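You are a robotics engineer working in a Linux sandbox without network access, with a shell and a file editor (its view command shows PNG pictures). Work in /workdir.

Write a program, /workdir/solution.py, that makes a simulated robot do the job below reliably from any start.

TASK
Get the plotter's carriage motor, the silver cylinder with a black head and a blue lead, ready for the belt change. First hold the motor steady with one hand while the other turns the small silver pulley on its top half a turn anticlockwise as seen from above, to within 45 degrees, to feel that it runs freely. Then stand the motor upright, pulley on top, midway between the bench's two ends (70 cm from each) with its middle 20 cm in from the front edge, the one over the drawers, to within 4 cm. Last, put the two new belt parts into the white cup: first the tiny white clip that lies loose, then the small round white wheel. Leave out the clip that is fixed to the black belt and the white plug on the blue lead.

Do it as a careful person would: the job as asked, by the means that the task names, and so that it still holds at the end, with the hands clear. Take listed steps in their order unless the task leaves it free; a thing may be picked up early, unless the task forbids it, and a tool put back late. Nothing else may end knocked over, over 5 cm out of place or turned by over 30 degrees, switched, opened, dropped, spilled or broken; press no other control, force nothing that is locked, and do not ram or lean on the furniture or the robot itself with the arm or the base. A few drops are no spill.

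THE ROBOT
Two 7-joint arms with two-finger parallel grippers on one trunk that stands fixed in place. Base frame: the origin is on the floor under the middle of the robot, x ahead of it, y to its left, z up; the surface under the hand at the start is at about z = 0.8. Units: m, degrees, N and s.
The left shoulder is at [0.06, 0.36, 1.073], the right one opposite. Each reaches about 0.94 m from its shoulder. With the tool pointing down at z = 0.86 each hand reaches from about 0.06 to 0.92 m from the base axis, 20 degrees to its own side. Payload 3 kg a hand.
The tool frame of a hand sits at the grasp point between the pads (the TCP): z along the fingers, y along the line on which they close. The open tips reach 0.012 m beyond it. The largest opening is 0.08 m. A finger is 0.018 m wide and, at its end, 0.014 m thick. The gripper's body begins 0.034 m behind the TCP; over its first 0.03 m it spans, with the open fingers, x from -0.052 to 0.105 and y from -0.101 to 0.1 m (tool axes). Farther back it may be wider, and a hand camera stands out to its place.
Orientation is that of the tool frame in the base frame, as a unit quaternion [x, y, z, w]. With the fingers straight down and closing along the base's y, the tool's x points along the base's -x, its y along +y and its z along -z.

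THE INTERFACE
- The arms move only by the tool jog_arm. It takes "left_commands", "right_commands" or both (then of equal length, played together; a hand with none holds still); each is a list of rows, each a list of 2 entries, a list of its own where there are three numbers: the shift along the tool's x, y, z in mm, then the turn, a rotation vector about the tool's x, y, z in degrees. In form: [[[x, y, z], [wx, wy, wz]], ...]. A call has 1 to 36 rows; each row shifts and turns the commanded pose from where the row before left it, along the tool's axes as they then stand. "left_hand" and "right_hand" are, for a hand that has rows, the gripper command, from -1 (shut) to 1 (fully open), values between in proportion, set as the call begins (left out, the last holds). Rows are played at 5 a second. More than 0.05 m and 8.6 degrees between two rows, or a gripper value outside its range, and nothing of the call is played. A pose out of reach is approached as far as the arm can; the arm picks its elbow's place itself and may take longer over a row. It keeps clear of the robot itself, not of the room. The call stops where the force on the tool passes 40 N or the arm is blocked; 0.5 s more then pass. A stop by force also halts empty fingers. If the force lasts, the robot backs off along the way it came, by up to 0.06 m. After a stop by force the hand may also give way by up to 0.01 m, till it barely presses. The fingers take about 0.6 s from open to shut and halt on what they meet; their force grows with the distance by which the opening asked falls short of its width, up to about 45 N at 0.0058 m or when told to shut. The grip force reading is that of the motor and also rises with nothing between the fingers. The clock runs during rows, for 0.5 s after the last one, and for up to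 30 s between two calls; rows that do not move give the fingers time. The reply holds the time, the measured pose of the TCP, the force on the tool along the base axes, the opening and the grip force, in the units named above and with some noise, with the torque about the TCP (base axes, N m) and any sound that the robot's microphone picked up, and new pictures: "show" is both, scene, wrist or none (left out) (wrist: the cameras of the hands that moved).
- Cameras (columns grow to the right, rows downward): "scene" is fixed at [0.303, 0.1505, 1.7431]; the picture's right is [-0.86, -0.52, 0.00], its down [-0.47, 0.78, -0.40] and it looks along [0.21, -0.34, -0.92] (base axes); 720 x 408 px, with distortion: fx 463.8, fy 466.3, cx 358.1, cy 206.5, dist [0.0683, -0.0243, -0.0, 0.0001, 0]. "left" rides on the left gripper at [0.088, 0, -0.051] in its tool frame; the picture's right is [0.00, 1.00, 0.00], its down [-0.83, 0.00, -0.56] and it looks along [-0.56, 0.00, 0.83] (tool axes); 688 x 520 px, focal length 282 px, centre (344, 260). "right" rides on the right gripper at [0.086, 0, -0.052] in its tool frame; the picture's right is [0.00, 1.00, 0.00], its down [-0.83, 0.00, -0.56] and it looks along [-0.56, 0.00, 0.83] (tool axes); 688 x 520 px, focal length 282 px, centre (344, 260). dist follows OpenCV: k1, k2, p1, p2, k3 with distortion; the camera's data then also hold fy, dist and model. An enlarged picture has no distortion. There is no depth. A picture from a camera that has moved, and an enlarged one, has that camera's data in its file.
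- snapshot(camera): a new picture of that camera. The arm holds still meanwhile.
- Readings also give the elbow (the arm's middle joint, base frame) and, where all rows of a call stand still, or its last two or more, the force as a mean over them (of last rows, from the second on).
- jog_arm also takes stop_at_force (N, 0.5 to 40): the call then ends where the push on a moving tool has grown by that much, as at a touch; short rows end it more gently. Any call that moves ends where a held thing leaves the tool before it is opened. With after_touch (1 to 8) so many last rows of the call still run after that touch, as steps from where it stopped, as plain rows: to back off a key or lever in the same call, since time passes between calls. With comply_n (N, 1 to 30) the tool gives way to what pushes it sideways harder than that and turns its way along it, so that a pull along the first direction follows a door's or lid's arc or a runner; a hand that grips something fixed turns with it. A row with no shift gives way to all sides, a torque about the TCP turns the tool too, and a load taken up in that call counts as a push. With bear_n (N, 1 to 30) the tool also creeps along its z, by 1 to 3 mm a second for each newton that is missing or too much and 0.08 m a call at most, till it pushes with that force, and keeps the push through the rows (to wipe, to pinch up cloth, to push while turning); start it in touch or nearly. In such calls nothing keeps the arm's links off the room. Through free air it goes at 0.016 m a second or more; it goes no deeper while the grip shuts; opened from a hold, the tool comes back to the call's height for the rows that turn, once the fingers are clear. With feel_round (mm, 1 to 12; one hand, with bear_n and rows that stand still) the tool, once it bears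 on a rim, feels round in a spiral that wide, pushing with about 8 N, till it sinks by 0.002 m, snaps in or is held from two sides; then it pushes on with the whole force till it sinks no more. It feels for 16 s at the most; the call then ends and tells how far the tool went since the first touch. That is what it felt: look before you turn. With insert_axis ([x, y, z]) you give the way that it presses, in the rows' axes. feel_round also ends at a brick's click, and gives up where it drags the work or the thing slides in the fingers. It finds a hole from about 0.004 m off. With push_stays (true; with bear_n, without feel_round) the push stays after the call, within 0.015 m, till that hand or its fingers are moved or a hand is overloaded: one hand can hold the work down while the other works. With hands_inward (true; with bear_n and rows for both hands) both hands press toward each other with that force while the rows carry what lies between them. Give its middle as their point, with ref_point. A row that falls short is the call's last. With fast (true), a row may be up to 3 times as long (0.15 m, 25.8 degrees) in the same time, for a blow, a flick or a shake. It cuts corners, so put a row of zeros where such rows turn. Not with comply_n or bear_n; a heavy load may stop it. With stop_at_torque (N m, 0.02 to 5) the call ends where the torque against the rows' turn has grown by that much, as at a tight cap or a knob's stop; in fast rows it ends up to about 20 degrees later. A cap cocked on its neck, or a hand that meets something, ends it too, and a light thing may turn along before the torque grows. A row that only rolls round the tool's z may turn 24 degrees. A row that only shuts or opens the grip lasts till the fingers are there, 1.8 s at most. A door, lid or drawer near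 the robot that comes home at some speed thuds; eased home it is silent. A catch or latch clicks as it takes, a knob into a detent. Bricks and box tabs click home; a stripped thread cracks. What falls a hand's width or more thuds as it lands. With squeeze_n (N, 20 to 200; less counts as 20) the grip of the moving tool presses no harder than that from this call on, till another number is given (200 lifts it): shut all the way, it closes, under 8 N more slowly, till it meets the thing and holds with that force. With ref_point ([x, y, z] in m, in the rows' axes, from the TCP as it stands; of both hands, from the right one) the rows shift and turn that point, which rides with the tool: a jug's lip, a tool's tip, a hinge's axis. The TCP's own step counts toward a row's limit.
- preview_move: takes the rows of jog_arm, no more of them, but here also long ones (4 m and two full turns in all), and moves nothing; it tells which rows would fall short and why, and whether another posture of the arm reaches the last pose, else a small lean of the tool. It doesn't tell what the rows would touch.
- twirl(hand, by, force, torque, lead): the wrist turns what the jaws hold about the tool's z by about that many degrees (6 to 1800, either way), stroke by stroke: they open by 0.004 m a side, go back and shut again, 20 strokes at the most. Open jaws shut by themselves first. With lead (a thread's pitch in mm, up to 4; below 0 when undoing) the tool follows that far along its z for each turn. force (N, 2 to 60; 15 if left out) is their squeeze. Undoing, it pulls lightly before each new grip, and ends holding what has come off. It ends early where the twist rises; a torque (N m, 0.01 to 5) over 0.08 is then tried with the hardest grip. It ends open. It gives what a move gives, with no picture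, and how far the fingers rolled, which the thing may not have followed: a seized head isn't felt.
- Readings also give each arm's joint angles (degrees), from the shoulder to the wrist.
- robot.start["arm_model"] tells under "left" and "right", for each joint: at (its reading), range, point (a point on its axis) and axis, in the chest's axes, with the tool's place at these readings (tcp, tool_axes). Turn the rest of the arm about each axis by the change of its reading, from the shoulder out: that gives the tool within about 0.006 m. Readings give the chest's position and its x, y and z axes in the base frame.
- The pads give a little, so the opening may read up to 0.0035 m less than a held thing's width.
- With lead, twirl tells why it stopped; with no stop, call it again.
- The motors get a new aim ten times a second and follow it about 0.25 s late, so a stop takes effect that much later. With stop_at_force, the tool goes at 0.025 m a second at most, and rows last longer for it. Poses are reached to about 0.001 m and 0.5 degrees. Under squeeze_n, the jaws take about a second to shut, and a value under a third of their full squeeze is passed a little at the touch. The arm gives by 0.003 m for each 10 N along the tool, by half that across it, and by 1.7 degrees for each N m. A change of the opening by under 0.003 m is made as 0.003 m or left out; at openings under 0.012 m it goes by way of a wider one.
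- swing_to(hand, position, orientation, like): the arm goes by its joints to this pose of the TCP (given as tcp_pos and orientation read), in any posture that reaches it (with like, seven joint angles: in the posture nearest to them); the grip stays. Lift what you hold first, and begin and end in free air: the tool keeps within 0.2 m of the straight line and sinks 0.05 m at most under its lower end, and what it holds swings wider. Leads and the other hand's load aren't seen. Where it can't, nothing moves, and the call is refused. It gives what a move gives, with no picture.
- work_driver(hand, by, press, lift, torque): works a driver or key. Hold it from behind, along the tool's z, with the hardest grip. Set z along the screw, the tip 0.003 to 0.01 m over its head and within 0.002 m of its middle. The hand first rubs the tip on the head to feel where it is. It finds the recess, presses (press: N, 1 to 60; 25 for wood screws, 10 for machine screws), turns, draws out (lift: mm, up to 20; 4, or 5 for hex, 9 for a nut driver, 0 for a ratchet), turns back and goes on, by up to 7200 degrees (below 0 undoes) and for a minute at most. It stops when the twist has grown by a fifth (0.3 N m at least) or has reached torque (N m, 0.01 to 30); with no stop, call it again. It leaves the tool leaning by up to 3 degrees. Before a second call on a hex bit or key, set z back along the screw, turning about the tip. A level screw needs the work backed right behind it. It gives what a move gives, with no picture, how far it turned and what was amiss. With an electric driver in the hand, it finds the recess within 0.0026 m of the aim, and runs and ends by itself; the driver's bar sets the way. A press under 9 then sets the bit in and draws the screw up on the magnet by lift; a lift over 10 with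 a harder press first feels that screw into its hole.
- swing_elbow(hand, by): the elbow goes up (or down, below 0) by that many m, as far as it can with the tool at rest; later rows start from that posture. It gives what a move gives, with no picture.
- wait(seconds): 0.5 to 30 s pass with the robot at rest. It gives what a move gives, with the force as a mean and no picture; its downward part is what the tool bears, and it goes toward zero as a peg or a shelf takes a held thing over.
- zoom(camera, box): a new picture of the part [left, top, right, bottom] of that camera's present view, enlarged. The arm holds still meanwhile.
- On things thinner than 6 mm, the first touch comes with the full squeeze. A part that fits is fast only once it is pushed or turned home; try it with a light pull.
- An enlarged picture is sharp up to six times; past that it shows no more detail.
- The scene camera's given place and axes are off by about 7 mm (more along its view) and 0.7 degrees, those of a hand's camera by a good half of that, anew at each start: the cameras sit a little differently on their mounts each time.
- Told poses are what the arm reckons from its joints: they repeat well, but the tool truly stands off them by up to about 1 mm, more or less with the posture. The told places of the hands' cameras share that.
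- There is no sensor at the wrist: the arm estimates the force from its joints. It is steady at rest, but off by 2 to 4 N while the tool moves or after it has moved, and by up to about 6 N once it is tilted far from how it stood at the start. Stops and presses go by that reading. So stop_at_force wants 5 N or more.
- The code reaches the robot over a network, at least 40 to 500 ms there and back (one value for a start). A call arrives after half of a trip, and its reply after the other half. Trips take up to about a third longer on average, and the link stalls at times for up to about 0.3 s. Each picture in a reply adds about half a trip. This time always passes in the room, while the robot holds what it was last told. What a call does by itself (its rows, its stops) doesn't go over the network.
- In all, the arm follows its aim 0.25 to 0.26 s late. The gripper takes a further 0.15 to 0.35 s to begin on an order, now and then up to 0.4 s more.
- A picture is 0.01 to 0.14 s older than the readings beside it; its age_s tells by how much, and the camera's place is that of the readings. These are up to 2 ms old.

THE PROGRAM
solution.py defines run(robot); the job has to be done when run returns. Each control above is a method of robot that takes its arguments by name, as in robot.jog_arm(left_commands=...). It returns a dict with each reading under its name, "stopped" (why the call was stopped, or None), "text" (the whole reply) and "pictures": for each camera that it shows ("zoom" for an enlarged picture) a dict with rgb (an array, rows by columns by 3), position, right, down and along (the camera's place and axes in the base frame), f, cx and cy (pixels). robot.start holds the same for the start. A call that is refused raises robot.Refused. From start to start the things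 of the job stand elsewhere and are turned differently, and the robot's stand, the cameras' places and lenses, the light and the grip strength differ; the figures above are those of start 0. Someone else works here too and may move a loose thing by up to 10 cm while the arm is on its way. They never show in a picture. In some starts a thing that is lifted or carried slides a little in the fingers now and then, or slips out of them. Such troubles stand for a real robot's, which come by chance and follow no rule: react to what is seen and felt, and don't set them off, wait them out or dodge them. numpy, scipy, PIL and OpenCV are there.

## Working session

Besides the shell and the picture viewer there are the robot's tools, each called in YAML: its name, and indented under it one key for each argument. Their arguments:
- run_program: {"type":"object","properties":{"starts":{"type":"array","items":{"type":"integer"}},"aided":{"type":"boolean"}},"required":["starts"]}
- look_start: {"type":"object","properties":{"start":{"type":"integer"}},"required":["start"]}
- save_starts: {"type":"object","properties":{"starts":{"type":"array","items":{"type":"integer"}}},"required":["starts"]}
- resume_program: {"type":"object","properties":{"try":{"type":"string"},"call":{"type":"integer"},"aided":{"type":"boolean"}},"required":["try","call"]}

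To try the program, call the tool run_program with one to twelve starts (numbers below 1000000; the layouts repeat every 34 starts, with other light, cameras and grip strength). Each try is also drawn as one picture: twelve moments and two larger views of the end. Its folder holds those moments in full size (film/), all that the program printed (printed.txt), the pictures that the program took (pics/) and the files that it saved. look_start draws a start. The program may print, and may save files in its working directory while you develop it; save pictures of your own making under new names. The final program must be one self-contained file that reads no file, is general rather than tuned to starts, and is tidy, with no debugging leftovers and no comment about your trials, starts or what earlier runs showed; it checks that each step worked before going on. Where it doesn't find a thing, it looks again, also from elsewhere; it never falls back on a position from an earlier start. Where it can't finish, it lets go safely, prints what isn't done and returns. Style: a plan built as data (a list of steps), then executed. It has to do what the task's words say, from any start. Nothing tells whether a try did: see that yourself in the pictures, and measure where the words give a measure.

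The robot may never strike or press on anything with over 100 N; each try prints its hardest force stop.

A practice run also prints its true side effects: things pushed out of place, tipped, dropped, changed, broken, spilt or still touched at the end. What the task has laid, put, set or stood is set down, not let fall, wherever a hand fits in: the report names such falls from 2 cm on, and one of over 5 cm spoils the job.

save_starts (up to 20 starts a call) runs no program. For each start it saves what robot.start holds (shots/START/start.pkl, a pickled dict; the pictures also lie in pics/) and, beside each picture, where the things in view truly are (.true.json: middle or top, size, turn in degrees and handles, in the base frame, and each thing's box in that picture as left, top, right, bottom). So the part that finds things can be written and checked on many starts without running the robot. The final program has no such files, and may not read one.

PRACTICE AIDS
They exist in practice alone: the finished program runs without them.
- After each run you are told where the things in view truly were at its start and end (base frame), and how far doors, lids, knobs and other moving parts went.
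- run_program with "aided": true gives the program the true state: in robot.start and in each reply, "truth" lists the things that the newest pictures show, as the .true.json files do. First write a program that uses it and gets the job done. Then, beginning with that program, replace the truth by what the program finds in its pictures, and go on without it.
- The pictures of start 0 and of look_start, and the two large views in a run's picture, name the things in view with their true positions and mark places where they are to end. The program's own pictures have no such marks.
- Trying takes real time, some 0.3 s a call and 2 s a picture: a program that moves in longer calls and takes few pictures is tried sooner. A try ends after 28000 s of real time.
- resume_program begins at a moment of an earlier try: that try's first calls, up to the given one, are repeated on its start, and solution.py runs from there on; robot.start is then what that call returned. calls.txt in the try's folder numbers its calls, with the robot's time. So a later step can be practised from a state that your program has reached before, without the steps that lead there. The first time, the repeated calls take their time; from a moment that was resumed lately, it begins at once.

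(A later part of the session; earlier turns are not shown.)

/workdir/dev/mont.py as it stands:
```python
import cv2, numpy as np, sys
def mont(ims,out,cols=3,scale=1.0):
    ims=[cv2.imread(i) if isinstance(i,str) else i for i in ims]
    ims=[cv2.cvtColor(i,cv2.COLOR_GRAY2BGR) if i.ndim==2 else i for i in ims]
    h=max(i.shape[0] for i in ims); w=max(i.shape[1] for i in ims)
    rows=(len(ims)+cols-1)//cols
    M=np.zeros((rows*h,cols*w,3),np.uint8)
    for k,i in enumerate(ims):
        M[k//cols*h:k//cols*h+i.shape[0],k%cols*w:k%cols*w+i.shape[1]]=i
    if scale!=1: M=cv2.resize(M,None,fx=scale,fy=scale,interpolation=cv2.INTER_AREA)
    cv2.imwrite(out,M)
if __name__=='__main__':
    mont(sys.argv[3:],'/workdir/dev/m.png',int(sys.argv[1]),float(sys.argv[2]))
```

```bash
cd /workdir/src && cat e_job.py
```

```text
# --------------------------------------------------------------------- job

# Camera places for a look over the whole bench, as x, y, height and pitch, and shifts for further looks.
SURVEY = {
    "left": [(0.30, 0.45, 0.45, -14), (0.33, 0.12, 0.35, -22), (0.60, 0.25, 0.37, -22)],
    "right": [(0.30, -0.45, 0.45, -14), (0.33, -0.18, 0.35, -22), (0.60, -0.32, 0.37, -22), (0.60, -0.03, 0.37, -22)],
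}
SURVEY_SHIFTS = [(0, 0), (0.03, -0.04), (-0.03, 0.05), (0.05, -0.08)]
STROKE = 45


class Job:
    """What is known of the bench, and the steps of the job."""

    def __init__(self, robot):
        self.robot = robot
        self.left, self.right = self.arms = Arm(robot, "left"), Arm(robot, "right")
        self.surveys = 0
        self.views, self.seen = [], []
        self.bench = self.clutter = self.motor = self.cup = self.first_mark = None
        self.last_seen, self.loads = {}, {}
        self.turned = 0

    # ---- looking

    def alone(self, arm):
        """The arm, with the other one out of its way unless that holds something."""
        for other in self.arms:
            if other is not arm and other not in self.loads:
                other.park()
        return arm

    def free_arms(self):
        return [arm for arm in self.arms if arm not in self.loads]

    def survey(self):
        """Look the whole bench over, each time from other places."""
        shift = SURVEY_SHIFTS[self.surveys % len(SURVEY_SHIFTS)]
        self.surveys += 1
        self.views = []
        for arm in self.free_arms():
            self.alone(arm).ready()
            if arm.opening < 0.078:
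                arm.open(0.08)
            views = []
            for x, y, height, pitch in SURVEY[arm.side]:
                pose = camera_pose(np.add((x, y), shift), height, 0, pitch)
                if arm.reaches([pose]):
                    arm.move([pose])
                    views.append(arm.picture())
            if not views:
                raise Failed(f"the {arm.side} hand cannot get a view of the bench")
            if arm.offset is None:
                arm.calibrate(views)
            self.views += map(arm.interpret, views)
        self.bench = self.bench or find_bench(self.views)
        if self.bench is None:
            raise Failed("the bench's edges were not found")
        self.clutter = clutter(self.views, self.bench)
        self.seen = sightings(self.views, self.bench)
        self.tell_from_clutter()

    def tell_from_clutter(self):
        for thing, reach in ((self.motor, 0.05), (self.cup, 0.06)):
            if thing:
                self.clutter = self.clutter[distance(self.clutter[:, :2], thing.xy) > reach]
                self.seen = [(eye, blob) for eye, blob in self.seen if not hides(thing, eye, blob.xy)]

    def look_down_on(self, xy, height):
        """A free arm and its view from straight above the place, or (None, None)."""
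        for arm in sorted(self.free_arms(), key=lambda a: distance(a.shoulder[:2], xy) + 0.08 * a.sign):
            view = self.alone(arm).look_down_on(xy, height)
            if view:
                return arm, view
        return None, None

    def locate(self, name, shape, known, turns=(0,)):
        """A tall thing as seen from above: where it was, else wherever a survey suggests."""
        def guesses():
            if known:
                yield known
            for again in range(3):
                if again or known:
                    self.survey()
                yield from likely_places(self.views, self.bench, shape, turns[::3], 3)

        for guess in guesses():
            for _ in range(3):
                view = self.look_down_on(guess.xy, shape.level + 0.22)[1]
                guess = view and view.find(guess, 0.13, turns)
                if not guess or guess.score < 0.6:
                    break
                if distance(guess.xy, view.eye[:2]) < 0.02:
                    return guess
        raise Failed(f"the {name} was not found")

    def locate_motor(self):
        self.motor = self.locate("motor", MOTOR, self.motor, np.arange(0, 360, 5))
        self.tell_from_clutter()

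    def locate_cup(self):
        self.cup = self.locate("cup", CUP, self.cup)
        self.tell_from_clutter()

    def locate_part(self, name):
        """The part as seen from above, and points on whatever lies round it."""
        def places():
            if name in self.last_seen:
                yield self.last_seen[name]
            for again in range(3):
                if again or name in self.last_seen:
                    self.survey()
                for blob in sorted(small_things(self.seen), key=lambda b: unlikeness(b, name))[:5]:
                    yield blob.xy

        for xy in places():
            for _ in range(3):
                arm, view = self.look_down_on(xy, 0.27)
                near = white_blobs(view, Grid.around(xy, 0.14, 0.0007)) if view else []
                near = [blob for blob in near if distance(blob.xy, xy) < 0.015 or as_part(blob, name, self.motor)]
                if not near:
                    break
                xy = min(near, key=lambda blob: unlikeness(blob, name)).xy
                if distance(xy, view.eye[:2]) > 0.015:
                    continue
                close = white_blobs(arm.magnify(view, at_height(xy, 0), 0.045), Grid.around(xy, 0.03, 0.00025))
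                parts = [part for part in (as_part(blob, name, self.motor) for blob in close) if part]
                if not parts:
                    break
                part = max(parts, key=lambda found: found.score)
                self.last_seen[name] = part.xy
                return part, surroundings(view, part, (self.motor, self.cup))
        raise Failed(f"the {name} was not found")

    def confirm(self, arm, name, thing, least, slack):
        """The thing as the hand's camera sees it now; it must still be about where it was."""
        found = arm.look().find(thing, 2 * slack)
        if found.score < least or distance(found.xy, thing.xy) > slack:
            raise Failed(f"the {name} is no longer where it was")
        return found

    def obstacles(self, without=None, lowest=0.02):
        """Points on all that stands on the bench, but for one thing."""
        points = self.clutter[self.clutter[:, 2] > BENCH_Z + lowest - 0.001]
        things = [Thing(SMALL_THING, blob.xy) for blob in small_things(self.seen) if blob.sightings > 1]
        if without:
            points = points[distance(points[:, :2], without.xy) > 0.025]
            things = [thing for thing in things if distance(thing.xy, without.xy) > 0.015]
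        things += [thing for thing in (self.motor, self.cup) if thing is not without]
        return np.vstack([points, *(thing.skin() for thing in things)])

    def take_stock(self):
        self.survey()
        self.locate_cup()

    # ---- holding and letting go

    def check_grip(self, arm):
        load = self.loads[arm]
        if arm.opening < 0.002:
            raise Failed(f"the {load.name} slipped out")

    def carry(self, arm, way):
        try:
            arm.move(way, step=0.02)
        finally:
            self.last_seen[self.loads[arm].name] = arm.pose.p[:2]
        self.check_grip(arm)

    def set_down(self, arm, xy, opening):
        """Lower the load till it stands on the bench, and let it go."""
        load = self.loads[arm]
        arm.creep(Pose(at_height(xy, load.hang - 0.001), arm.pose.R), step=0.002)
        arm.open(opening)
        del self.loads[arm]
        arm.withdraw()

    def let_go(self):
        """Put down what the hands hold and get them clear of the bench."""
        for arm in (self.right, self.left):
            load = self.loads.get(arm)
            if load and arm.opening > 0.003:
                if load.name != "motor":
                    points = self.obstacles(without=Thing(SMALL_THING, load.origin.p[:2]))
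                    start, end = load.backed_clear(arm.pose, points), load.backed_clear(load.origin, points)
                    self.carry(arm, [start, *low_way(arm, [start, end], load, points, 0.025, 0.01), end])
                self.set_down(arm, arm.pose.p if load.name == "motor" else load.origin.p, arm.gap)
            else:
                self.loads.pop(arm, None)
                arm.open(arm.gap)
                arm.withdraw()

    # ---- the motor

    def motor_goal(self):
        """Where the motor's axis has to stand."""
        middle = (spin(UP, self.motor.yaw) @ MOTOR_MIDDLE)[:2]
        return self.bench.front + GOAL_INSET * self.bench.inward - middle

    def hold_motor(self):
        arm = self.left
        if arm in self.loads:
            return
        self.locate_motor()
        self.alone(arm).ready()
        arm.open(0.08)
        for hold in hold_options(self.motor, self.obstacles(without=self.motor))[:10]:
            pose, goal = hold_pose(self.motor.xy, hold), hold_pose(self.motor_goal(), hold)
            try:
                arm.swing(raised(backed(pose, 0.07)), HOLD_JOINTS)
            except self.robot.Refused:
                continue
            if arm.reaches([backed(pose, 0.07), pose, goal, backed(goal, 0.07), raised(backed(goal, 0.07))]):
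                break
        else:
            raise Failed("the motor cannot be reached from the side")
        seen = self.confirm(arm, "motor", self.motor, 0.45, 0.008)
        pose = hold_pose((seen.xy + self.motor.xy) / 2, hold)
        arm.move([backed(pose, 0.07)], step=0.02)
        self.confirm(arm, "motor", self.motor, 0.45, 0.01)
        if arm.creep(pose):
            raise Failed("the hand met something on its way to the motor")
        self.confirm(arm, "motor", self.motor, 0.25, 0.01)
        if abs(arm.shut(40) - BARREL_WIDTH) > 0.005:
            raise Failed("the fingers did not close on the motor's barrel")
        self.loads[arm] = Load("motor", BARREL_WIDTH, 0.025, arm.pose)

    def read_turn(self, facing):
        """Look at the held motor from above and update how far its pulley has turned."""
        view = self.right.look_down_on(self.motor.xy, MOTOR.level + 0.20, facing)
        found = view and view.find(self.motor, 0.015, np.arange(-15, 16, 3))
        if not found or found.score < 0.35:
            raise Failed("the held motor cannot be seen from above")
        self.motor = found
        mark = pulley_mark(self.right.magnify(view, at_height(found.xy, PULLEY_TOP), 0.03), found)
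        if mark is not None and self.first_mark is None:
            self.first_mark = mark - self.turned
        elif mark is not None:
            self.turned += wrap(mark - self.first_mark - self.turned)

    def stroke_pulley(self, angle, facing):
        """Turn the pulley by the angle, in strokes with a new grip for each."""
        arm, count = self.right, int(abs(angle) / (STROKE + 3)) + 1
        step = angle / count

        def route(middle):
            first, last = (turn_pose(self.motor.xy, middle + side * step / 2) for side in (-1, 1))
            return [raised(backed(first, 0.05)), backed(first, 0.03), first, last, backed(last, 0.07)]

        middle = arm.first_in_reach([(abs(turn), facing + turn) for turn in (0, 12, -8, 24, 34)], route)
        if middle is None:
            raise Failed("the pulley is out of reach")
        entry, near, first, last, _ = route(middle)
        arm.open(0.032)
        arm.move([entry, near], step=0.02)
        if arm.creep(first):
            raise Failed("the hand met something on its way to the pulley")
        for _ in range(count):
            arm.move([first])
            if abs(arm.shut(20) - PULLEY_WIDTH) > 0.004:
                raise Failed("the fingers did not close on the pulley")
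            self.check_grip(self.left)
            arm.jog(arm.rows([Pose(arm.pose.p + last.p - first.p, last.R)], 0.02, 6))
            self.turned += wrap(attitude(arm.pose)[0] - attitude(first)[0])
            arm.open(0.032)
        arm.withdraw()

    def turn_pulley(self, angle):
        self.hold_motor()
        facing = attitude(self.left.pose)[0] + 168
        self.read_turn(facing)
        for _ in range(3):
            if abs(angle - self.turned) < 18:
                return
            self.stroke_pulley(angle - self.turned, facing)
            self.read_turn(facing)
        if abs(angle - self.turned) > 30:
            raise Failed(f"the pulley has turned by {self.turned:.0f} degrees")

    def motor_spot(self):
        """The goal, shifted a little if that leaves more room to the things beside it."""
        goal, points = self.motor_goal(), self.obstacles(without=self.motor)
        spots = [goal + reach * heading(a)[:2] for reach in (0, 0.008, 0.015) for a in range(0, 360, 45)]
        rooms = [distance(points[:, :2], spot).min() for spot in spots]
        best = np.argmin([distance(spot, goal) + 2 * max(0, 0.07 - room) for spot, room in zip(spots, rooms)])
        return spots[best], rooms[best]

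    def stand_motor(self):
        arm = self.left
        self.hold_motor()
        self.alone(arm)
        load, spot = self.loads[arm], self.motor_spot()[0]
        end = moved(arm.pose, np.r_[spot - self.motor.xy, 0])
        way = low_way(arm, [arm.pose, end], load, self.obstacles(without=self.motor, lowest=0.01), 0.008, 0.004)
        self.carry(arm, way)
        self.motor = replace(self.motor, xy=spot)
        self.set_down(arm, end.p, 0.08)
        self.check_motor()

    def check_motor(self):
        self.locate_motor()
        if distance(self.motor.xy, self.motor_goal()) > 0.026:
            raise Failed("the motor does not stand at its place")

    # ---- the parts

    def drop_options(self, arm, load, points):
        """(cost, facing) pairs for going down into the cup."""
        options = []
        for facing in range(-180, 180, 20):
            pose = Pose(at_height(self.cup.xy, 0.025), tool_axes(facing, 0))
            if max(arm.strain(pose), arm.strain(moved(pose, 0.07 * UP))) < 1:
                room = approach_room(pose, 0.03, points, (0, 0.03, 0.06))
                turn = abs(arm.twist(pose) - arm.twist(load.origin)) if load else 0
                options.append((arm.strain(pose) ** 2 + turn / 200 + 150 * max(0, 0.02 - room), facing))
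        return options

    def pick(self, name):
        """Take the part, if possible with a hand that also reaches the cup, and return that arm."""
        part, around = self.locate_part(name)
        points = np.vstack([self.obstacles(without=part), around])
        points = nearby(points, part.xy, 0.25)
        options = {arm: grasp_options(arm, part, points) for arm in self.arms}

        def effort(arm):
            drop = min(self.drop_options(arm, None, self.obstacles(without=self.cup)), default=(2.5,))[0]
            return min((cost for cost, _ in options[arm]), default=np.inf) + drop

        for arm in sorted(self.arms, key=effort):
            self.alone(arm).ready()
            grasp = arm.first_in_reach(options[arm], lambda g: [raised(backed(g.pose, 0.12)), backed(g.pose, 0.12), g.pose])
            if grasp:
                break
        else:
            raise Failed(f"the {name} is out of reach")
        arm.open(grasp.opening)
        arm.move([raised(backed(grasp.pose, 0.12))])
        self.check_tall_things(arm)
        arm.move([backed(grasp.pose, 0.12), backed(grasp.pose, 0.06)], step=0.02)
        self.check_tall_things(arm)
        seen = self.confirm(arm, name, part, 0.15, 0.007)
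        pose = moved(grasp.pose, np.r_[(seen.xy - part.xy) * ramp(seen.score, 0.1, 0.7), 0])
        if arm.creep(pose):
            raise Failed(f"the hand met something on its way to the {name}")
        arm.look()
        width = arm.shut(25)
        if not 0.003 < width < max(part.shape.size) + 0.004:
            raise Failed(f"the fingers did not close on the {name}")
        self.loads[arm] = Load(name, width, 0.013, arm.pose)
        self.seen = [(eye, blob) for eye, blob in self.seen if distance(blob.xy, part.xy) > 0.017]
        self.clutter = self.clutter[distance(self.clutter[:, :2], part.xy) > 0.025]
        return arm

    def check_tall_things(self, arm):
        """The cup and the motor must be where they were, as far as the hand's camera shows them."""
        view = arm.look()
        for name, thing in (("cup", self.cup), ("motor", self.motor)):
            seen = view.sample("near thing", thing.placed(thing.shape.solids)[0][1:])
            if np.isfinite(seen).mean() > 0.4 and np.nanmean(seen) < 0.7:
                raise Failed(f"the {name} is no longer where it was")

    def carry_to(self, arm, ends, points):
        """Carry the load to just short of the first of the end poses that can be reached, and return that."""
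        load = self.loads[arm]
        start = load.backed_clear(arm.pose, points) if load.rise_needed(arm.pose, points, 0.005) > 0 else arm.pose
        for end in ends:
            options = carry_options(arm, self.bench, start, load.backed_clear(end, points), load, points)
            way = arm.first_in_reach(options, lambda w: [start, *w[::4], w[-1], end], 4)
            if way:
                self.carry(arm, [start, *way])
                return end
        raise Failed(f"there is no way to carry the {load.name}")

    def set_aside(self, arm, towards):
        """Put the load down on the free spot nearest to a place, where both hands reach it."""
        load, points = self.loads[arm], self.obstacles(lowest=0)
        grid, top = bench_grid(self.bench, 0.03, margin=0.09)
        spots = [xy for xy in grid.xy[top] if distance(xy, self.motor_goal()) > 0.13
                 and all(a.strain(Pose(at_height(xy, 0.02), TOOL_DOWN)) < 0.9 for a in self.arms)]
        spots.sort(key=lambda xy: distance(xy, towards) + 10 * max(0, 0.07 - distance(points[:, :2], xy).min()))
        ends = [Pose(at_height(xy, load.hang), load.origin.R) for xy in spots[:12]]
        ends = [end for end in ends if approach_room(end, arm.gap, points) > 0.008]
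        end = self.carry_to(arm, ends, self.obstacles())
        self.set_down(arm, end.p, arm.gap)

    def lower_into_cup(self, arm):
        load = self.loads[arm]
        for _ in range(4):
            options = sorted(self.drop_options(arm, load, self.obstacles(without=self.cup)))[:5]
            lid = np.array([at_height(xy, CUP.level) for xy in Grid.around(self.cup.xy, 0.07, 0.014).xy.reshape(-1, 2)])
            ends = [drop_pose(self.cup, load, facing) for _, facing in options]
            end = self.carry_to(arm, ends, np.vstack([self.obstacles(), lid]))
            found = arm.look().find(self.cup, 0.12)
            shift = np.r_[found.xy - self.cup.xy, 0]
            if found.score < 0.4:
                self.locate_cup()
                continue
            self.cup = found
            if np.linalg.norm(shift) < 0.005:
                break
        else:
            raise Failed("the cup does not stay in its place")
        end = moved(end, shift)
        self.carry(arm, [raised(end, arm.pose.p[2] - BENCH_Z)])
        if arm.creep(moved(end, 0.008 * UP)):
            raise Failed(f"the {load.name} did not go down into the cup")
        arm.creep(end, step=0.002)
        self.check_grip(arm)
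        if not arm.look().agreement(self.cup) > 0.4:
            raise Failed("the fingers are not in the cup")
        arm.open(load.width + RELEASE)
        del self.loads[arm]
        arm.withdraw()

    def put_in_cup(self, name):
        for _ in range(3):
            self.look_into_cup()
            arm = self.pick(name)
            if self.drop_options(arm, None, self.obstacles(without=self.cup)):
                return self.lower_into_cup(arm)
            self.set_aside(arm, (self.last_seen[name] + self.cup.xy) / 2)
        raise Failed(f"no hand reaches both the {name} and the cup")

    def look_into_cup(self):
        self.locate_cup()
        arm, view = self.look_down_on(self.cup.xy, 0.275)
        arm.magnify(view, at_height(self.cup.xy, 0), 0.06)

    def clear_hands(self):
        self.look_into_cup()
        for arm in self.arms:
            arm.park()


Step = namedtuple("Step", "text action arguments", defaults=((),))

PLAN = [
    Step("look the bench over", Job.take_stock),
    Step("hold the motor steady", Job.hold_motor),
    Step("turn the pulley half a turn anticlockwise", Job.turn_pulley, (180,)),
    Step("stand the motor at its place", Job.stand_motor),
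    Step("look the bench over again", Job.take_stock),
    Step("put the clip into the cup", Job.put_in_cup, ("clip",)),
    Step("put the wheel into the cup", Job.put_in_cup, ("wheel",)),
    Step("get the hands clear", Job.clear_hands),
]
ATTEMPTS = 6


def attempt(job, action, *arguments):
    """Do something; returns what went wrong, or None."""
    try:
        action(job, *arguments)
    except (Failed, job.robot.Refused) as trouble:
        return str(trouble)
    return None


def run(robot):
    job = Job(robot)
    for number, step in enumerate(PLAN):
        for _ in range(ATTEMPTS):
            trouble = attempt(job, step.action, *step.arguments)
            if trouble is None:
                break
            print(f"{step.text}: {trouble}")
            attempt(job, Job.let_go)
        else:
            print("Not done: " + "; ".join(later.text for later in PLAN[number:]))
            return
    print("The job is done.")
```

```bash
cd /workdir/src && cat z_dev.py; cat ../dev/lg.py; ls ../runs
```

```text
# ==== dev harness
import pickle as _pk, traceback as _tb, time as _time
_run = run
class _Proxy:
    def __init__(s, robot):
        s._r = robot; s.start = robot.start; s.Refused = robot.Refused; s.log = []; s.txt = open('log.txt', 'w'); s.clock = 0; s.all = {}
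        s._keep('start', {}, robot.start)
    def _keep(s, name, kw, r):
        d = dict(r); d['pictures'] = {k: {a: (cv2.imencode('.png', b)[1] if a == 'rgb' else b) for a, b in p.items()} for k, p in r.get('pictures', {}).items()}
        s.log.append((name, kw, d)); s.clock = r.get('clock', s.clock)
        for t in r.get('truth', []):
            o = s.all.get(t['name'])
            if o and 'centre' in t and 'screw' not in t['name'] and t['name'] not in ('tension spring', 'motor pulley', 'motor lead') and np.linalg.norm(np.array(o['centre']) - t['centre']) > 0.002:
                s.say('   TRUTH', t['name'], t['centre'], t.get('yaw'), t.get('tilt'), 'moved %.0f' % (1000 * np.linalg.norm(np.array(o['centre']) - t['centre'])))
            s.all[t['name']] = t
    def say(s, *a):
        print(f'[{len(s.log)-1} {s.clock:.0f}s]', *a, file=s.txt, flush=True)
    def __getattr__(s, name):
        f = getattr(s._r, name)
        def call(**kw):
            try: r = f(**kw)
            except s.Refused as e:
                s.log.append((name, kw, {'refused': str(e)})); s.say('REFUSED', name, e); raise
            s._keep(name, kw, r)
            if r.get('stopped'): s.say('STOP', r['stopped'][:110])
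            if name == 'preview_move' and 'every row is in reach' not in r['text']: s.say('  preview:', r['text'][:200].replace('\n', ' '))
            if 'heard' in r.get('text', '') or 'sound' in r.get('text', ''): s.say('SOUND', [l for l in r['text'].split('\n') if 'heard' in l or 'sound' in l])
            return r
        return call
def _short(x):
    if isinstance(x, Thing): return f'T({x.xy[0]:.4f},{x.xy[1]:.4f},{float(x.yaw):.0f},s{x.score:.2f})'
    if isinstance(x, Arm): return x.side
    if isinstance(x, Pose): return f'P({x.p[0]:.3f},{x.p[1]:.3f},{x.p[2]:.3f},f{attitude(x)[0]:.0f},p{attitude(x)[1]:.0f})'
    if isinstance(x, Grasp): return f'G({_short(x.pose)},{x.width:.3f},{x.opening:.3f})'
    if isinstance(x, (float, np.floating)): return f'{x:.4f}'
    if isinstance(x, np.ndarray): return str(x.round(4)) if x.size < 5 else f'<{len(x)}>'
    if isinstance(x, (View, Job, Shape)): return '_'
    if isinstance(x, (tuple, list)): return '(' + ','.join(map(_short, x)) + ')' if len(x) < 4 or not isinstance(x[0], Pose) else f'[{len(x)} {_short(x[0])}..{_short(x[-1])}]'
    return str(x)[:40]
_px = None
def _trace(owner, name, extra=None):
    f = getattr(owner, name) if owner else globals()[name]
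    def g(*a, **k):
        try: r = f(*a, **k)
        except Exception as e:
            _px.say(name, 'RAISED', repr(e)[:120]); raise
        _px.say(name, *map(_short, a), '->', _short(r), extra(*a) if extra else ''); return r
    setattr(owner, name, g) if owner else globals().__setitem__(name, g)
for _n in ('locate', 'locate_part', 'motor_spot', 'carry_to', 'set_down', 'let_go'): _trace(Job, _n)
_trace(Job, 'survey', lambda j: f'bench {j.bench.front.round(4)} blobs ' + ' '.join(f'{b.xy.round(3)}x{b.sightings}' for b in small_things(j.seen)))
_trace(Job, 'read_turn', lambda j, f: f'turned {j.turned:.1f} first {j.first_mark}')
_trace(View, 'find'); _trace(View, 'agreement'); _trace(None, 'camera_offset')
_trace(None, 'as_part', lambda b, n, m: '')
for _n in ('shut', 'creep', 'swing', 'open'): _trace(Arm, _n, lambda a, *r: f'at {_short(a.pose)} w {a.opening:.4f} F {a.reading[a.side+"_ft_force"]}')
_trace(Job, 'carry', lambda j, a, w: f'top {max(p.p[2] for p in w):.3f} w {a.opening:.4f} at {_short(a.pose)}')
def run(robot):
    global _px
    _px = _Proxy(robot); t = _time.time()
    try: _run(_px)
    except Exception: _tb.print_exc()
    finally:
        _pk.dump(_px.log, open('log.pkl', 'wb'))
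        print(f'clock {_px.clock:.0f} calls {len(_px.log)} real {_time.time()-t:.0f}')
import pickle, numpy as np, cv2, sys, os
np.set_printoptions(precision=4, suppress=True, linewidth=170)
exec(''.join(open(f'/workdir/src/{f}.py').read() for f in 'a_shapes b_vision c_arm d_plan e_job'.split()))
from mont import mont
class Log:
    def __init__(s,run):
        s.L=pickle.load(open(f'/workdir/runs/{run}/log.pkl','rb')); s.off={}; s.wood={}
        for h,n in (('left',3),('right',4)):
            idx=[i for i,(nm,kw,d) in enumerate(s.L) if nm=='snapshot' and kw['camera']==h][:n]
            vs=[s.raw(i) for i in idx]; s.off[h],c=camera_offset(vs)
            for v in vs: v.mount(s.off[h])
            s.wood[h]=np.median(np.vstack([v.wood_samples() for v in vs]),0)
    def state(s,i):
        while 'left_tcp_pos' not in s.L[i][2] or s.L[i][0] in('snapshot','zoom','preview_move'): i-=1
        return s.L[i][2]
    def raw(s,i):
        nm,kw,d=s.L[i]; h=kw['camera']; p=dict(d['pictures'].get('zoom') or d['pictures'][h]); p['rgb']=cv2.imdecode(p['rgb'],1)
        st=s.state(i); v=View(p,Pose(np.array(st[h+'_tcp_pos']),Rotation.from_quat(st[h+'_orientation']).as_matrix()),st[h+'_width'])
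        v.rgb=p['rgb']; v.side=h; return v
    def view(s,i):
        v=s.raw(i); v.mount(s.off[v.side]); v.classify(s.wood[v.side]); return v
    def truth(s,i,name):
        for nm,kw,d in s.L[i::-1]:
            for t in d.get('truth',[]):
                if t['name']==name: return t
def bgr(v): return np.ascontiguousarray(v.rgb[...,::-1])
if __name__=='__main__':
    # lg.py cols scale looks run:idx,idx ...
    ims=[]
    for a in sys.argv[4:]:
        run,idx=a.split(':'); g=Log(run)
        for i in map(int,idx.split(',')):
            v=g.view(i)
            for look in sys.argv[3].split(','):
                im=bgr(v) if look=='rgb' else cv2.cvtColor((np.where(v.free,v.looks[look.replace('_',' ')],0.3)*255).clip(0,255).astype(np.uint8),8)
                im=im.copy(); cv2.putText(im,f'{run} {i}',(5,25),0,0.8,(0,0,255),2); ims.append(im)
    mont(ims,'/workdir/dev/m.png',int(sys.argv[1]),float(sys.argv[2]))
003_start0
004_start0
005_start0
006_start1
006_start12
006_start16
006_start2
006_start20
006_start24
006_start5
006_start6
006_start8
006_start9
007_start0
007_start1
007_start3
007_start4
008_start12
008_start14
008_start16
008_start18
008_start2
008_start20
008_start23
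008_start24
008_start5
008_start6
008_start8
008_start9
009_start12
009_start18
009_start2
009_start20
```

```bash
cd /workdir/runs; for s in 5 14 8 9 12; do echo "=== $s"; cat 008_start$s/printed.txt; grep -n -E "RAISED|agreement|let_go" 008_start$s/log.txt | head -20; done
```

```text
=== 5
put the clip into the cup: the fingers are not in the cup
put the clip into the cup: the fingers are not in the cup
put the clip into the cup: the fingers are not in the cup
put the clip into the cup: the fingers are not in the cup
put the clip into the cup: the fingers are not in the cup
put the clip into the cup: the fingers are not in the cup
Not done: put the clip into the cup; put the wheel into the cup; get the hands clear
clock 534 calls 309 real 1297
63:[138 252s] agreement _ T(0.6612,-0.2615,0,s0.62) -> 0.3118 
71:[143 268s] let_go _ -> None 
91:[171 304s] agreement _ T(0.6612,-0.2615,0,s0.60) -> 0.3400 
99:[176 320s] let_go _ -> None 
118:[204 358s] agreement _ T(0.6612,-0.2615,0,s0.61) -> 0.3263 
126:[209 373s] let_go _ -> None 
146:[237 411s] agreement _ T(0.6612,-0.2615,0,s0.60) -> 0.3265 
154:[242 427s] let_go _ -> None 
172:[270 466s] agreement _ T(0.6612,-0.2615,0,s0.60) -> 0.3381 
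180:[275 481s] let_go _ -> None 
199:[303 519s] agreement _ T(0.6612,-0.2615,0,s0.60) -> 0.3072 
207:[308 534s] let_go _ -> None 
=== 14
put the clip into the cup: the fingers are not in the cup
put the clip into the cup: the fingers are not in the cup
put the clip into the cup: the fingers are not in the cup
put the clip into the cup: the fingers are not in the cup
put the clip into the cup: the fingers are not in the cup
put the clip into the cup: the fingers are not in the cup
Not done: put the clip into the cup; put the wheel into the cup; get the hands clear
clock 595 calls 320 real 1341
71:[149 277s] agreement _ T(0.7380,-0.1810,0,s0.64) -> 0.3257 
80:[154 296s] let_go _ -> None 
100:[182 336s] agreement _ T(0.7380,-0.1810,0,s0.64) -> 0.3203 
108:[187 355s] let_go _ -> None 
128:[215 395s] agreement _ T(0.7380,-0.1810,0,s0.65) -> 0.2998 
136:[220 414s] let_go _ -> None 
155:[248 454s] agreement _ T(0.7390,-0.1810,0,s0.64) -> 0.2592 
163:[253 473s] let_go _ -> None 
182:[281 514s] agreement _ T(0.7390,-0.1810,0,s0.63) -> 0.2893 
190:[286 533s] let_go _ -> None 
208:[314 576s] agreement _ T(0.7380,-0.1810,0,s0.63) -> 0.3159 
216:[319 595s] let_go _ -> None 
=== 8
put the wheel into the cup: the wheel did not go down into the cup
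put the wheel into the cup: the motor is no longer where it was
put the wheel into the cup: the motor is no longer where it was
put the wheel into the cup: the motor is no longer where it was
put the wheel into the cup: the motor is no longer where it was
put the wheel into the cup: the motor is no longer where it was
Not done: put the wheel into the cup; get the hands clear
clock 455 calls 347 real 1237
74:[149 231s] agreement _ T(0.5210,-0.3030,0,s0.71) -> 0.8343 
104:[183 297s] let_go _ -> None 
125:[214 329s] let_go _ -> None 
146:[247 359s] let_go _ -> None 
167:[280 389s] let_go _ -> None 
188:[313 423s] let_go _ -> None 
209:[346 455s] let_go _ -> None 
=== 9
put the clip into the cup: the cup is no longer where it was
put the clip into the cup: the cup is no longer where it was
put the clip into the cup: the cup is no longer where it was
put the clip into the cup: the cup is no longer where it was
put the clip into the cup: the cup is no longer where it was
put the clip into the cup: the cup is no longer where it was
Not done: put the clip into the cup; put the wheel into the cup; get the hands clear
clock 275 calls 228 real 900
61:[142 213s] let_go _ -> None 
69:[159 224s] let_go _ -> None 
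77:[176 236s] let_go _ -> None 
85:[193 250s] let_go _ -> None 
93:[210 263s] let_go _ -> None 
101:[227 275s] let_go _ -> None 
=== 12
put the wheel into the cup: the wheel did not go down into the cup
put the wheel into the cup: the wheel did not go down into the cup
put the wheel into the cup: the cup was not found
put the wheel into the cup: the cup is no longer where it was
put the wheel into the cup: the wheel did not go down into the cup
put the wheel into the cup: the wheel did not go down into the cup
Not done: put the wheel into the cup; get the hands clear
clock 498 calls 375 real 1298
72:[149 214s] agreement _ T(0.5729,-0.3155,0,s0.68) -> 0.9235 
104:[188 290s] let_go _ -> None 
126:[220 343s] carry RAISED Failed('stopped in row 8 (right hand): the held thing left the tool; the commanded pose is now the measured one')
127:[220 343s] let_go RAISED Failed('stopped in row 8 (right hand): the held thing left the tool; the commanded pose is now the measured one')
158:[290 400s] locate RAISED Failed('the cup was not found')
161:[293 405s] let_go _ -> None 
169:[312 425s] let_go _ -> None 
194:[343 462s] let_go _ -> None 
219:[374 498s] let_go _ -> None 
```

```bash
cd /workdir/runs; cat 008_start16/printed.txt; grep -v -E "as_part|preview" 008_start16/log.txt | cut -c1-200 | head -120
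```

```text
put the wheel into the cup: the wheel is no longer where it was
put the wheel into the cup: the wheel did not go down into the cup
put the wheel into the cup: the wheel did not go down into the cup
put the wheel into the cup: the cup was not found
put the wheel into the cup: the wheel did not go down into the cup
put the wheel into the cup: the wheel is out of reach
Not done: put the wheel into the cup; get the hands clear
clock 784 calls 530 real 1816
[11 14s] camera_offset (_,_,_) -> ([-0.0002  0.0012  0.0016],0.6703) 
[25 34s] camera_offset (_,_,_,_) -> ([0.0006 0.001  0.001 ],0.7171) 
[25 34s] survey _ -> None bench [0.2939 0.0153] blobs [ 0.566 -0.042]x1 [0.519 0.286]x3 [ 0.699 -0.012]x3 [0.659 0.16 ]x4 [ 0.489 -0.29 ]x4 [ 0.503 -0.523]x2 [ 0.801 -0.209]x2 [ 0.77  -0.608]x2 [0.674
[28 44s] find _ T(0.4189,-0.2057,0,s0.55) 0.1300 (0) -> T(0.4199,-0.2067,0,s0.97) 
[28 44s] locate _ cup _ None -> T(0.4199,-0.2067,0,s0.97) 
[31 50s] find _ T(0.6019,-0.0167,300,s0.51) 0.1300 <72> -> T(0.6039,-0.0197,654,s0.83) 
[31 50s] locate _ motor _ None <72> -> T(0.6039,-0.0197,654,s0.83) 
[34 61s] open left 0.0800 -> None at P(0.350,0.549,1.149,f0,p0) w 0.0799 F [-1.0, 0.6, 0.3]
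[35 67s] swing left P(0.573,0.044,1.000,f-244,p-75) (5,20,30,125,130,42,20) -> None at P(0.573,0.044,1.000,f-244,p-75) w 0.0799 F [1.1, 0.9, 2.1]
[37 67s] find _ T(0.6039,-0.0197,654,s0.83) 0.0160 -> T(0.6039,-0.0207,654,s0.77) 
[39 70s] find _ T(0.6039,-0.0197,654,s0.83) 0.0200 -> T(0.6029,-0.0187,654,s0.75) 
[40 74s] creep left P(0.603,-0.018,0.860,f-244,p-75) -> False at P(0.603,-0.017,0.860,f-244,p-75) w 0.0799 F [2.0, 4.1, 1.7]
[41 74s] find _ T(0.6039,-0.0197,654,s0.83) 0.0200 -> T(0.6039,-0.0217,654,s0.54) 
[42 78s] shut left 40 -> 0.0477 at P(0.602,-0.017,0.860,f-244,p-75) w 0.0477 F [2.9, 4.5, 2.2]
[45 82s] find _ T(0.6039,-0.0197,654,s0.83) 0.0150 <11> -> T(0.6049,-0.0187,654,s0.66) 
[46 82s] read_turn _ -76.0212 -> None turned 0.0 first -445.5
[48 86s] open right 0.0320 -> None at P(0.621,-0.084,1.025,f-76,p-20) w 0.0323 F [-1.7, 1.3, 1.8]
[50 91s] creep right P(0.605,-0.021,0.931,f-99,p-40) -> False at P(0.605,-0.021,0.932,f-99,p-40) w 0.0323 F [-1.4, 0.4, 1.6]
[52 95s] shut right 20 -> 0.0176 at P(0.604,-0.020,0.931,f-99,p-40) w 0.0176 F [-1.7, 0.3, 1.3]
[54 100s] open right 0.0320 -> None at P(0.606,-0.021,0.931,f-53,p-40) w 0.0316 F [-1.3, 0.3, 1.1]
[56 105s] shut right 20 -> 0.0176 at P(0.605,-0.020,0.932,f-99,p-40) w 0.0176 F [-1.7, 0.2, 1.2]
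[58 110s] open right 0.0320 -> None at P(0.606,-0.020,0.932,f-54,p-40) w 0.0316 F [-2.1, 1.3, 1.9]
[60 116s] shut right 20 -> 0.0176 at P(0.604,-0.020,0.931,f-98,p-40) w 0.0176 F [-2.5, 0.1, 1.3]
[62 120s] open right 0.0320 -> None at P(0.607,-0.020,0.931,f-53,p-40) w 0.0316 F [-1.9, 0.1, 1.2]
[64 125s] shut right 20 -> 0.0178 at P(0.604,-0.021,0.931,f-99,p-41) w 0.0178 F [1.3, 0.9, 1.6]
[66 130s] open right 0.0320 -> None at P(0.606,-0.020,0.931,f-54,p-40) w 0.0318 F [-0.1, 0.0, 1.7]
[70 134s] find _ T(0.6049,-0.0187,654,s0.66) 0.0150 <11> -> T(0.6049,-0.0187,654,s0.66) 
[71 134s] read_turn _ -76.0212 -> None turned 165.0 first -445.5
[73 140s] motor_spot _ -> ([0.4955 0.025 ],0.1939) 
[74 143s]    TRUTH carriage motor [0.497, -0.001, 0.859] -146.0 0 moved 110
[74 143s]    TRUTH motor lead plug [0.66, 0.169, 0.806] 3.0 90 moved 9
[74 143s] carry _ left [7 P(0.602,-0.017,0.868,f-244,p-75)..P(0.493,0.027,0.868,f-244,p-75)] -> None top 0.868 w 0.0473 at P(0.493,0.026,0.869,f-244,p-75)
[75 144s] STOP stopped in row 3 (left hand): the force on the tool changed by as much as was asked; the commanded pose now li
[75 144s] creep left P(0.493,0.027,0.859,f-244,p-75) -> True at P(0.493,0.026,0.869,f-244,p-75) w 0.0473 F [2.4, 2.4, -0.1]
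[76 146s] open left 0.0800 -> None at P(0.493,0.026,0.869,f-244,p-75) w 0.0799 F [1.5, 1.5, 0.9]
[77 149s] set_down _ left [0.4928 0.0266 0.86  ] 0.0800 -> None 
[78 153s] swing left P(0.350,0.550,1.150,f0,p0) (5.2000,2.5000,3.5000,112.7000,-0.3000,64.7000,8.8000) -> None at P(0.350,0.550,1.151,f0,p-0) w 0.0799 F [1.9, -0.5, -0.6]
[81 158s] find _ T(0.4955,0.0250,654,s0.66) 0.1300 <72> -> T(0.4995,0.0170,664,s0.82) 
[81 158s] locate _ motor _ T(0.4955,0.0250,654,s0.66) <72> -> T(0.4995,0.0170,664,s0.82) 
[95 185s] open right 0.0800 -> None at P(0.351,-0.551,1.150,f0,p-0) w 0.0798 F [-2.9, -0.1, -0.2]
[107 198s] survey _ -> None bench [0.2939 0.0153] blobs [0.661 0.169]x4 [0.605 0.003]x1 [0.585 0.011]x1 [0.519 0.285]x3 [ 0.485 -0.289]x5 [ 0.536 -0.572]x1 [ 0.504 -0.524]x2 [ 0.8   -0.204]x3 [ 0.442 
[110 207s] find _ T(0.4199,-0.2067,0,s0.97) 0.1300 (0) -> T(0.4199,-0.2067,0,s0.96) 
[110 207s] locate _ cup _ T(0.4199,-0.2067,0,s0.97) -> T(0.4199,-0.2067,0,s0.96) 
[113 209s] find _ T(0.4199,-0.2067,0,s0.96) 0.1300 (0) -> T(0.4199,-0.2067,0,s0.96) 
[113 209s] locate _ cup _ T(0.4199,-0.2067,0,s0.96) -> T(0.4199,-0.2067,0,s0.96) 
[121 214s] locate_part _ clip -> (T(0.4862,-0.2905,88,s0.98),<2>) 
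[123 220s] open right 0.0270 -> None at P(0.549,-0.289,0.992,f0,p-20) w 0.0267 F [-1.1, -0.1, 1.5]
[128 227s] find _ T(0.4862,-0.2905,88,s0.98) 0.0140 -> T(0.4852,-0.2905,88,s0.59) 
[129 231s] creep right P(0.485,-0.291,0.818,f88,p0) -> False at P(0.486,-0.290,0.818,f88,p0) w 0.0267 F [-0.7, 0.9, 0.8]
[131 235s] shut right 25 -> 0.0080 at P(0.486,-0.290,0.819,f88,p0) w 0.0080 F [-0.7, 0.8, 0.8]
[133 240s]    TRUTH spare belt clip [0.42, -0.215, 0.877] 10.0 0 moved 120
[133 240s] carry _ right [10 P(0.486,-0.290,0.889,f88,p0)..P(0.421,-0.213,0.885,f-260,p0)] -> None top 0.889 w 0.0080 at P(0.421,-0.213,0.885,f-260,p0)
[133 240s] carry_to _ right [5 P(0.421,-0.213,0.825,f-260,p0)..P(0.425,-0.211,0.825,f-220,p0)] <16745> -> P(0.421,-0.213,0.825,f-260,p0) 
[134 240s] find _ T(0.4199,-0.2067,0,s0.96) 0.1200 -> T(0.4189,-0.2057,0,s0.61) 
[135 242s]    TRUTH spare belt clip [0.42, -0.213, 0.877] 10.0 0 moved 2
[135 242s] carry _ right (P(0.420,-0.212,0.885,f-260,p0)) -> None top 0.885 w 0.0080 at P(0.420,-0.212,0.885,f-260,p-0)
[136 245s]    TRUTH spare belt clip [0.42, -0.213, 0.826] 10.0 0 moved 51
[136 245s] creep right P(0.420,-0.212,0.833,f-260,p0) -> False at P(0.420,-0.211,0.834,f-260,p-0) w 0.0080 F [-2.2, 0.1, 0.6]
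[137 247s]    TRUTH spare belt clip [0.42, -0.213, 0.816] 10.0 0 moved 10
[137 247s] creep right P(0.420,-0.212,0.825,f-260,p0) -> False at P(0.420,-0.211,0.824,f-260,p-0) w 0.0080 F [-0.9, -0.4, 1.0]
[138 247s] agreement _ T(0.4189,-0.2057,0,s0.61) -> 0.7424 
[139 249s]    TRUTH spare belt clip [0.419, -0.213, 0.814] 10.0 0 moved 2
[139 249s] open right 0.0120 -> None at P(0.420,-0.212,0.824,f-260,p-0) w 0.0120 F [-1.0, -0.5, 1.1]
[143 254s] find _ T(0.4189,-0.2057,0,s0.61) 0.1300 (0) -> T(0.4179,-0.2047,0,s0.78) 
[143 254s] locate _ cup _ T(0.4189,-0.2057,0,s0.61) -> T(0.4179,-0.2047,0,s0.78) 
[153 265s] locate_part _ wheel -> (T(0.5179,0.2873,90,s0.93),[]) 
[155 270s] open left 0.0420 -> None at P(0.582,0.286,0.992,f0,p-20) w 0.0420 F [-0.6, 1.7, -0.6]
[158 274s]    TRUTH spare idler pulley [0.545, 0.319, 0.807] -115.0 0 moved 42
[159 274s]    TRUTH spare idler pulley [0.56, 0.335, 0.807] -115.0 0 moved 22
[160 274s] find _ T(0.5179,0.2873,90,s0.93) 0.0140 -> T(0.5169,0.2698,90,s-0.00) 
[161 277s] open right 0.0120 -> None at P(0.350,-0.549,1.151,f0,p-0) w 0.0120 F [-1.6, 0.1, -0.5]
[162 279s] open left 0.0420 -> None at P(0.517,0.286,0.878,f-30,p0) w 0.0420 F [-0.6, 0.5, 2.2]
[163 281s] let_go _ -> None 
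[168 288s] find _ T(0.4179,-0.2047,0,s0.78) 0.1300 (0) -> T(0.4199,-0.2067,0,s0.96) 
[168 288s] locate _ cup _ T(0.4179,-0.2047,0,s0.78) -> T(0.4199,-0.2067,0,s0.96) 
[182 303s] locate_part _ wheel -> (T(0.5609,0.3346,90,s0.90),<367>) 
[184 310s] open left 0.0420 -> None at P(0.625,0.336,0.993,f0,p-20) w 0.0420 F [0.4, 1.9, -2.4]
[189 315s] find _ T(0.5609,0.3346,90,s0.90) 0.0140 -> T(0.5604,0.3351,90,s0.88) 
[190 320s] creep left P(0.558,0.335,0.820,f-0,p12) -> False at P(0.558,0.336,0.820,f0,p12) w 0.0420 F [1.1, 0.4, 1.3]
[192 324s] shut left 25 -> 0.0148 at P(0.559,0.336,0.820,f0,p12) w 0.0148 F [0.5, 1.8, -0.2]
[194 334s]    TRUTH spare idler pulley [0.409, -0.15, 0.88] 178.0 11 moved 514
[195 336s]    TRUTH spare idler pulley [0.417, -0.206, 0.874] 173.0 13 moved 57
[195 336s] carry _ left [34 P(0.559,0.336,0.820,f0,p12)..P(0.420,-0.207,0.889,f-60,p0)] -> None top 0.908 w 0.0150 at P(0.418,-0.207,0.887,f-60,p-0)
[195 336s] carry_to _ left [5 P(0.420,-0.207,0.829,f-60,p0)..P(0.420,-0.207,0.831,f-100,p0)] <16745> -> P(0.420,-0.207,0.829,f-60,p0) 
[196 336s] find _ T(0.4199,-0.2067,0,s0.96) 0.1200 -> T(0.4179,-0.2067,0,s0.57) 
[197 338s] carry _ left (P(0.418,-0.207,0.887,f-60,p0)) -> None top 0.887 w 0.0150 at P(0.418,-0.207,0.887,f-60,p-0)
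[198 341s]    TRUTH spare belt clip [0.421, -0.217, 0.814] 10.0 0 moved 4
[198 341s]    TRUTH spare idler pulley [0.417, -0.207, 0.833] 173.0 1 moved 41
[198 341s] STOP stopped in row 10 (left hand): the force on the tool changed by as much as was asked; the commanded pose now l
[198 341s] creep left P(0.418,-0.207,0.837,f-60,p0) -> True at P(0.418,-0.207,0.846,f-60,p0) w 0.0150 F [0.3, 2.1, 0.6]
[199 343s] open right 0.0120 -> None at P(0.349,-0.550,1.149,f0,p0) w 0.0120 F [-1.2, 0.5, 1.7]
[200 352s]    TRUTH spare idler pulley [0.515, 0.181, 0.85] -143.0 9 moved 401
[201 354s]    TRUTH spare idler pulley [0.54, 0.269, 0.807] -131.0 0 moved 101
[201 354s] STOP stopped in row 9 (left hand): the held thing left the tool; the commanded pose is now the measured one
[201 354s] carry RAISED Failed('stopped in row 9 (left hand): the held thing left the tool; the commanded pose is now the measured one')
[201 354s] let_go RAISED Failed('stopped in row 9 (left hand): the held thing left the tool; the commanded pose is now the measured one')
[204 358s] find _ T(0.4179,-0.2067,0,s0.57) 0.1300 (0) -> T(0.4199,-0.2067,0,s0.96) 
[204 358s] locate _ cup _ T(0.4179,-0.2067,0,s0.57) -> T(0.4199,-0.2067,0,s0.96) 
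[218 368s] open right 0.0800 -> None at P(0.484,-0.206,0.997,f0,p-20) w 0.0799 F [-0.9, 0.4, 2.0]
[230 382s] survey _ -> None bench [0.2939 0.0153] blobs [0.62  0.007]x1 [0.662 0.17 ]x3 [ 0.499 -0.525]x3 [ 0.801 -0.209]x2 [0.647 0.093]x2 [ 0.769 -0.607]x2 [0.662 0.127]x1 [0.647 0.054]x1 [0.542 0.2
[250 398s] locate_part _ wheel -> (T(0.8006,-0.2115,8,s0.38),<376>) 
[253 404s] open right 0.0420 -> None at P(0.768,-0.265,0.991,f-120,p-20) w 0.0420 F [-1.1, 0.5, 0.9]
[258 408s] find _ T(0.8006,-0.2115,8,s0.38) 0.0140 -> T(0.8006,-0.2090,8,s0.79) 
[259 413s] creep right P(0.799,-0.214,0.821,f-112,p-35) -> False at P(0.799,-0.214,0.820,f-112,p-35) w 0.0420 F [-1.7, 0.0, 0.9]
[261 416s]    TRUTH dusting brush [0.814, -0.168, 0.805] -110.0 1 moved 19
[261 416s] shut right 25 -> 0.0241 at P(0.799,-0.214,0.821,f-112,p-35) w 0.0241 F [-1.7, -0.1, 0.8]
[263 424s]    TRUTH spare belt clip [0.406, -0.228, 0.814] 29.0 0 moved 19
[263 424s]    TRUTH rinsing cup [0.4, -0.222, 0.828] -128.0 0 moved 23
[263 424s]    TRUTH dusting brush [0.413, -0.171, 0.859] -80.0 29 moved 405
[263 424s] carry _ right [23 P(0.799,-0.214,0.821,f-112,p-35)..P(0.420,-0.207,0.897,f-80,p0)] -> None top 0.897 w 0.0231 at P(0.419,-0.205,0.896,f-80,p-0)
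[263 424s] carry_to _ right [5 P(0.420,-0.207,0.842,f-80,p0)..P(0.420,-0.207,0.842,f-20,p0)] <11590> -> P(0.420,-0.207,0.842,f-80,p0) 
[264 424s] find _ T(0.4199,-0.2067,0,s0.96) 0.1200 -> T(0.4009,-0.2217,0,s0.61) 
[266 428s]    TRUTH spare belt clip [0.406, -0.24, 0.814] 39.0 0 moved 12
[266 428s]    TRUTH rinsing cup [0.399, -0.235, 0.828] -119.0 0 moved 13
[266 428s]    TRUTH dusting brush [0.395, -0.189, 0.86] -80.0 29 moved 26
[266 428s] carry _ right [6 P(0.419,-0.205,0.896,f-80,p-0)..P(0.401,-0.222,0.897,f-80,p0)] -> None top 0.897 w 0.0231 at P(0.402,-0.222,0.897,f-80,p0)
[266 428s] carry_to _ right [5 P(0.401,-0.222,0.842,f-80,p0)..P(0.401,-0.222,0.842,f-20,p0)] <11590> -> P(0.401,-0.222,0.842,f-80,p0) 
[267 428s] find _ T(0.4009,-0.2217,0,s0.61) 0.1200 -> T(0.3989,-0.2337,0,s0.59) 
[269 432s]    TRUTH spare belt clip [0.407, -0.248, 0.814] 34.0 0 moved 8
[269 432s]    TRUTH rinsing cup [0.4, -0.242, 0.828] -124.0 0 moved 7
```

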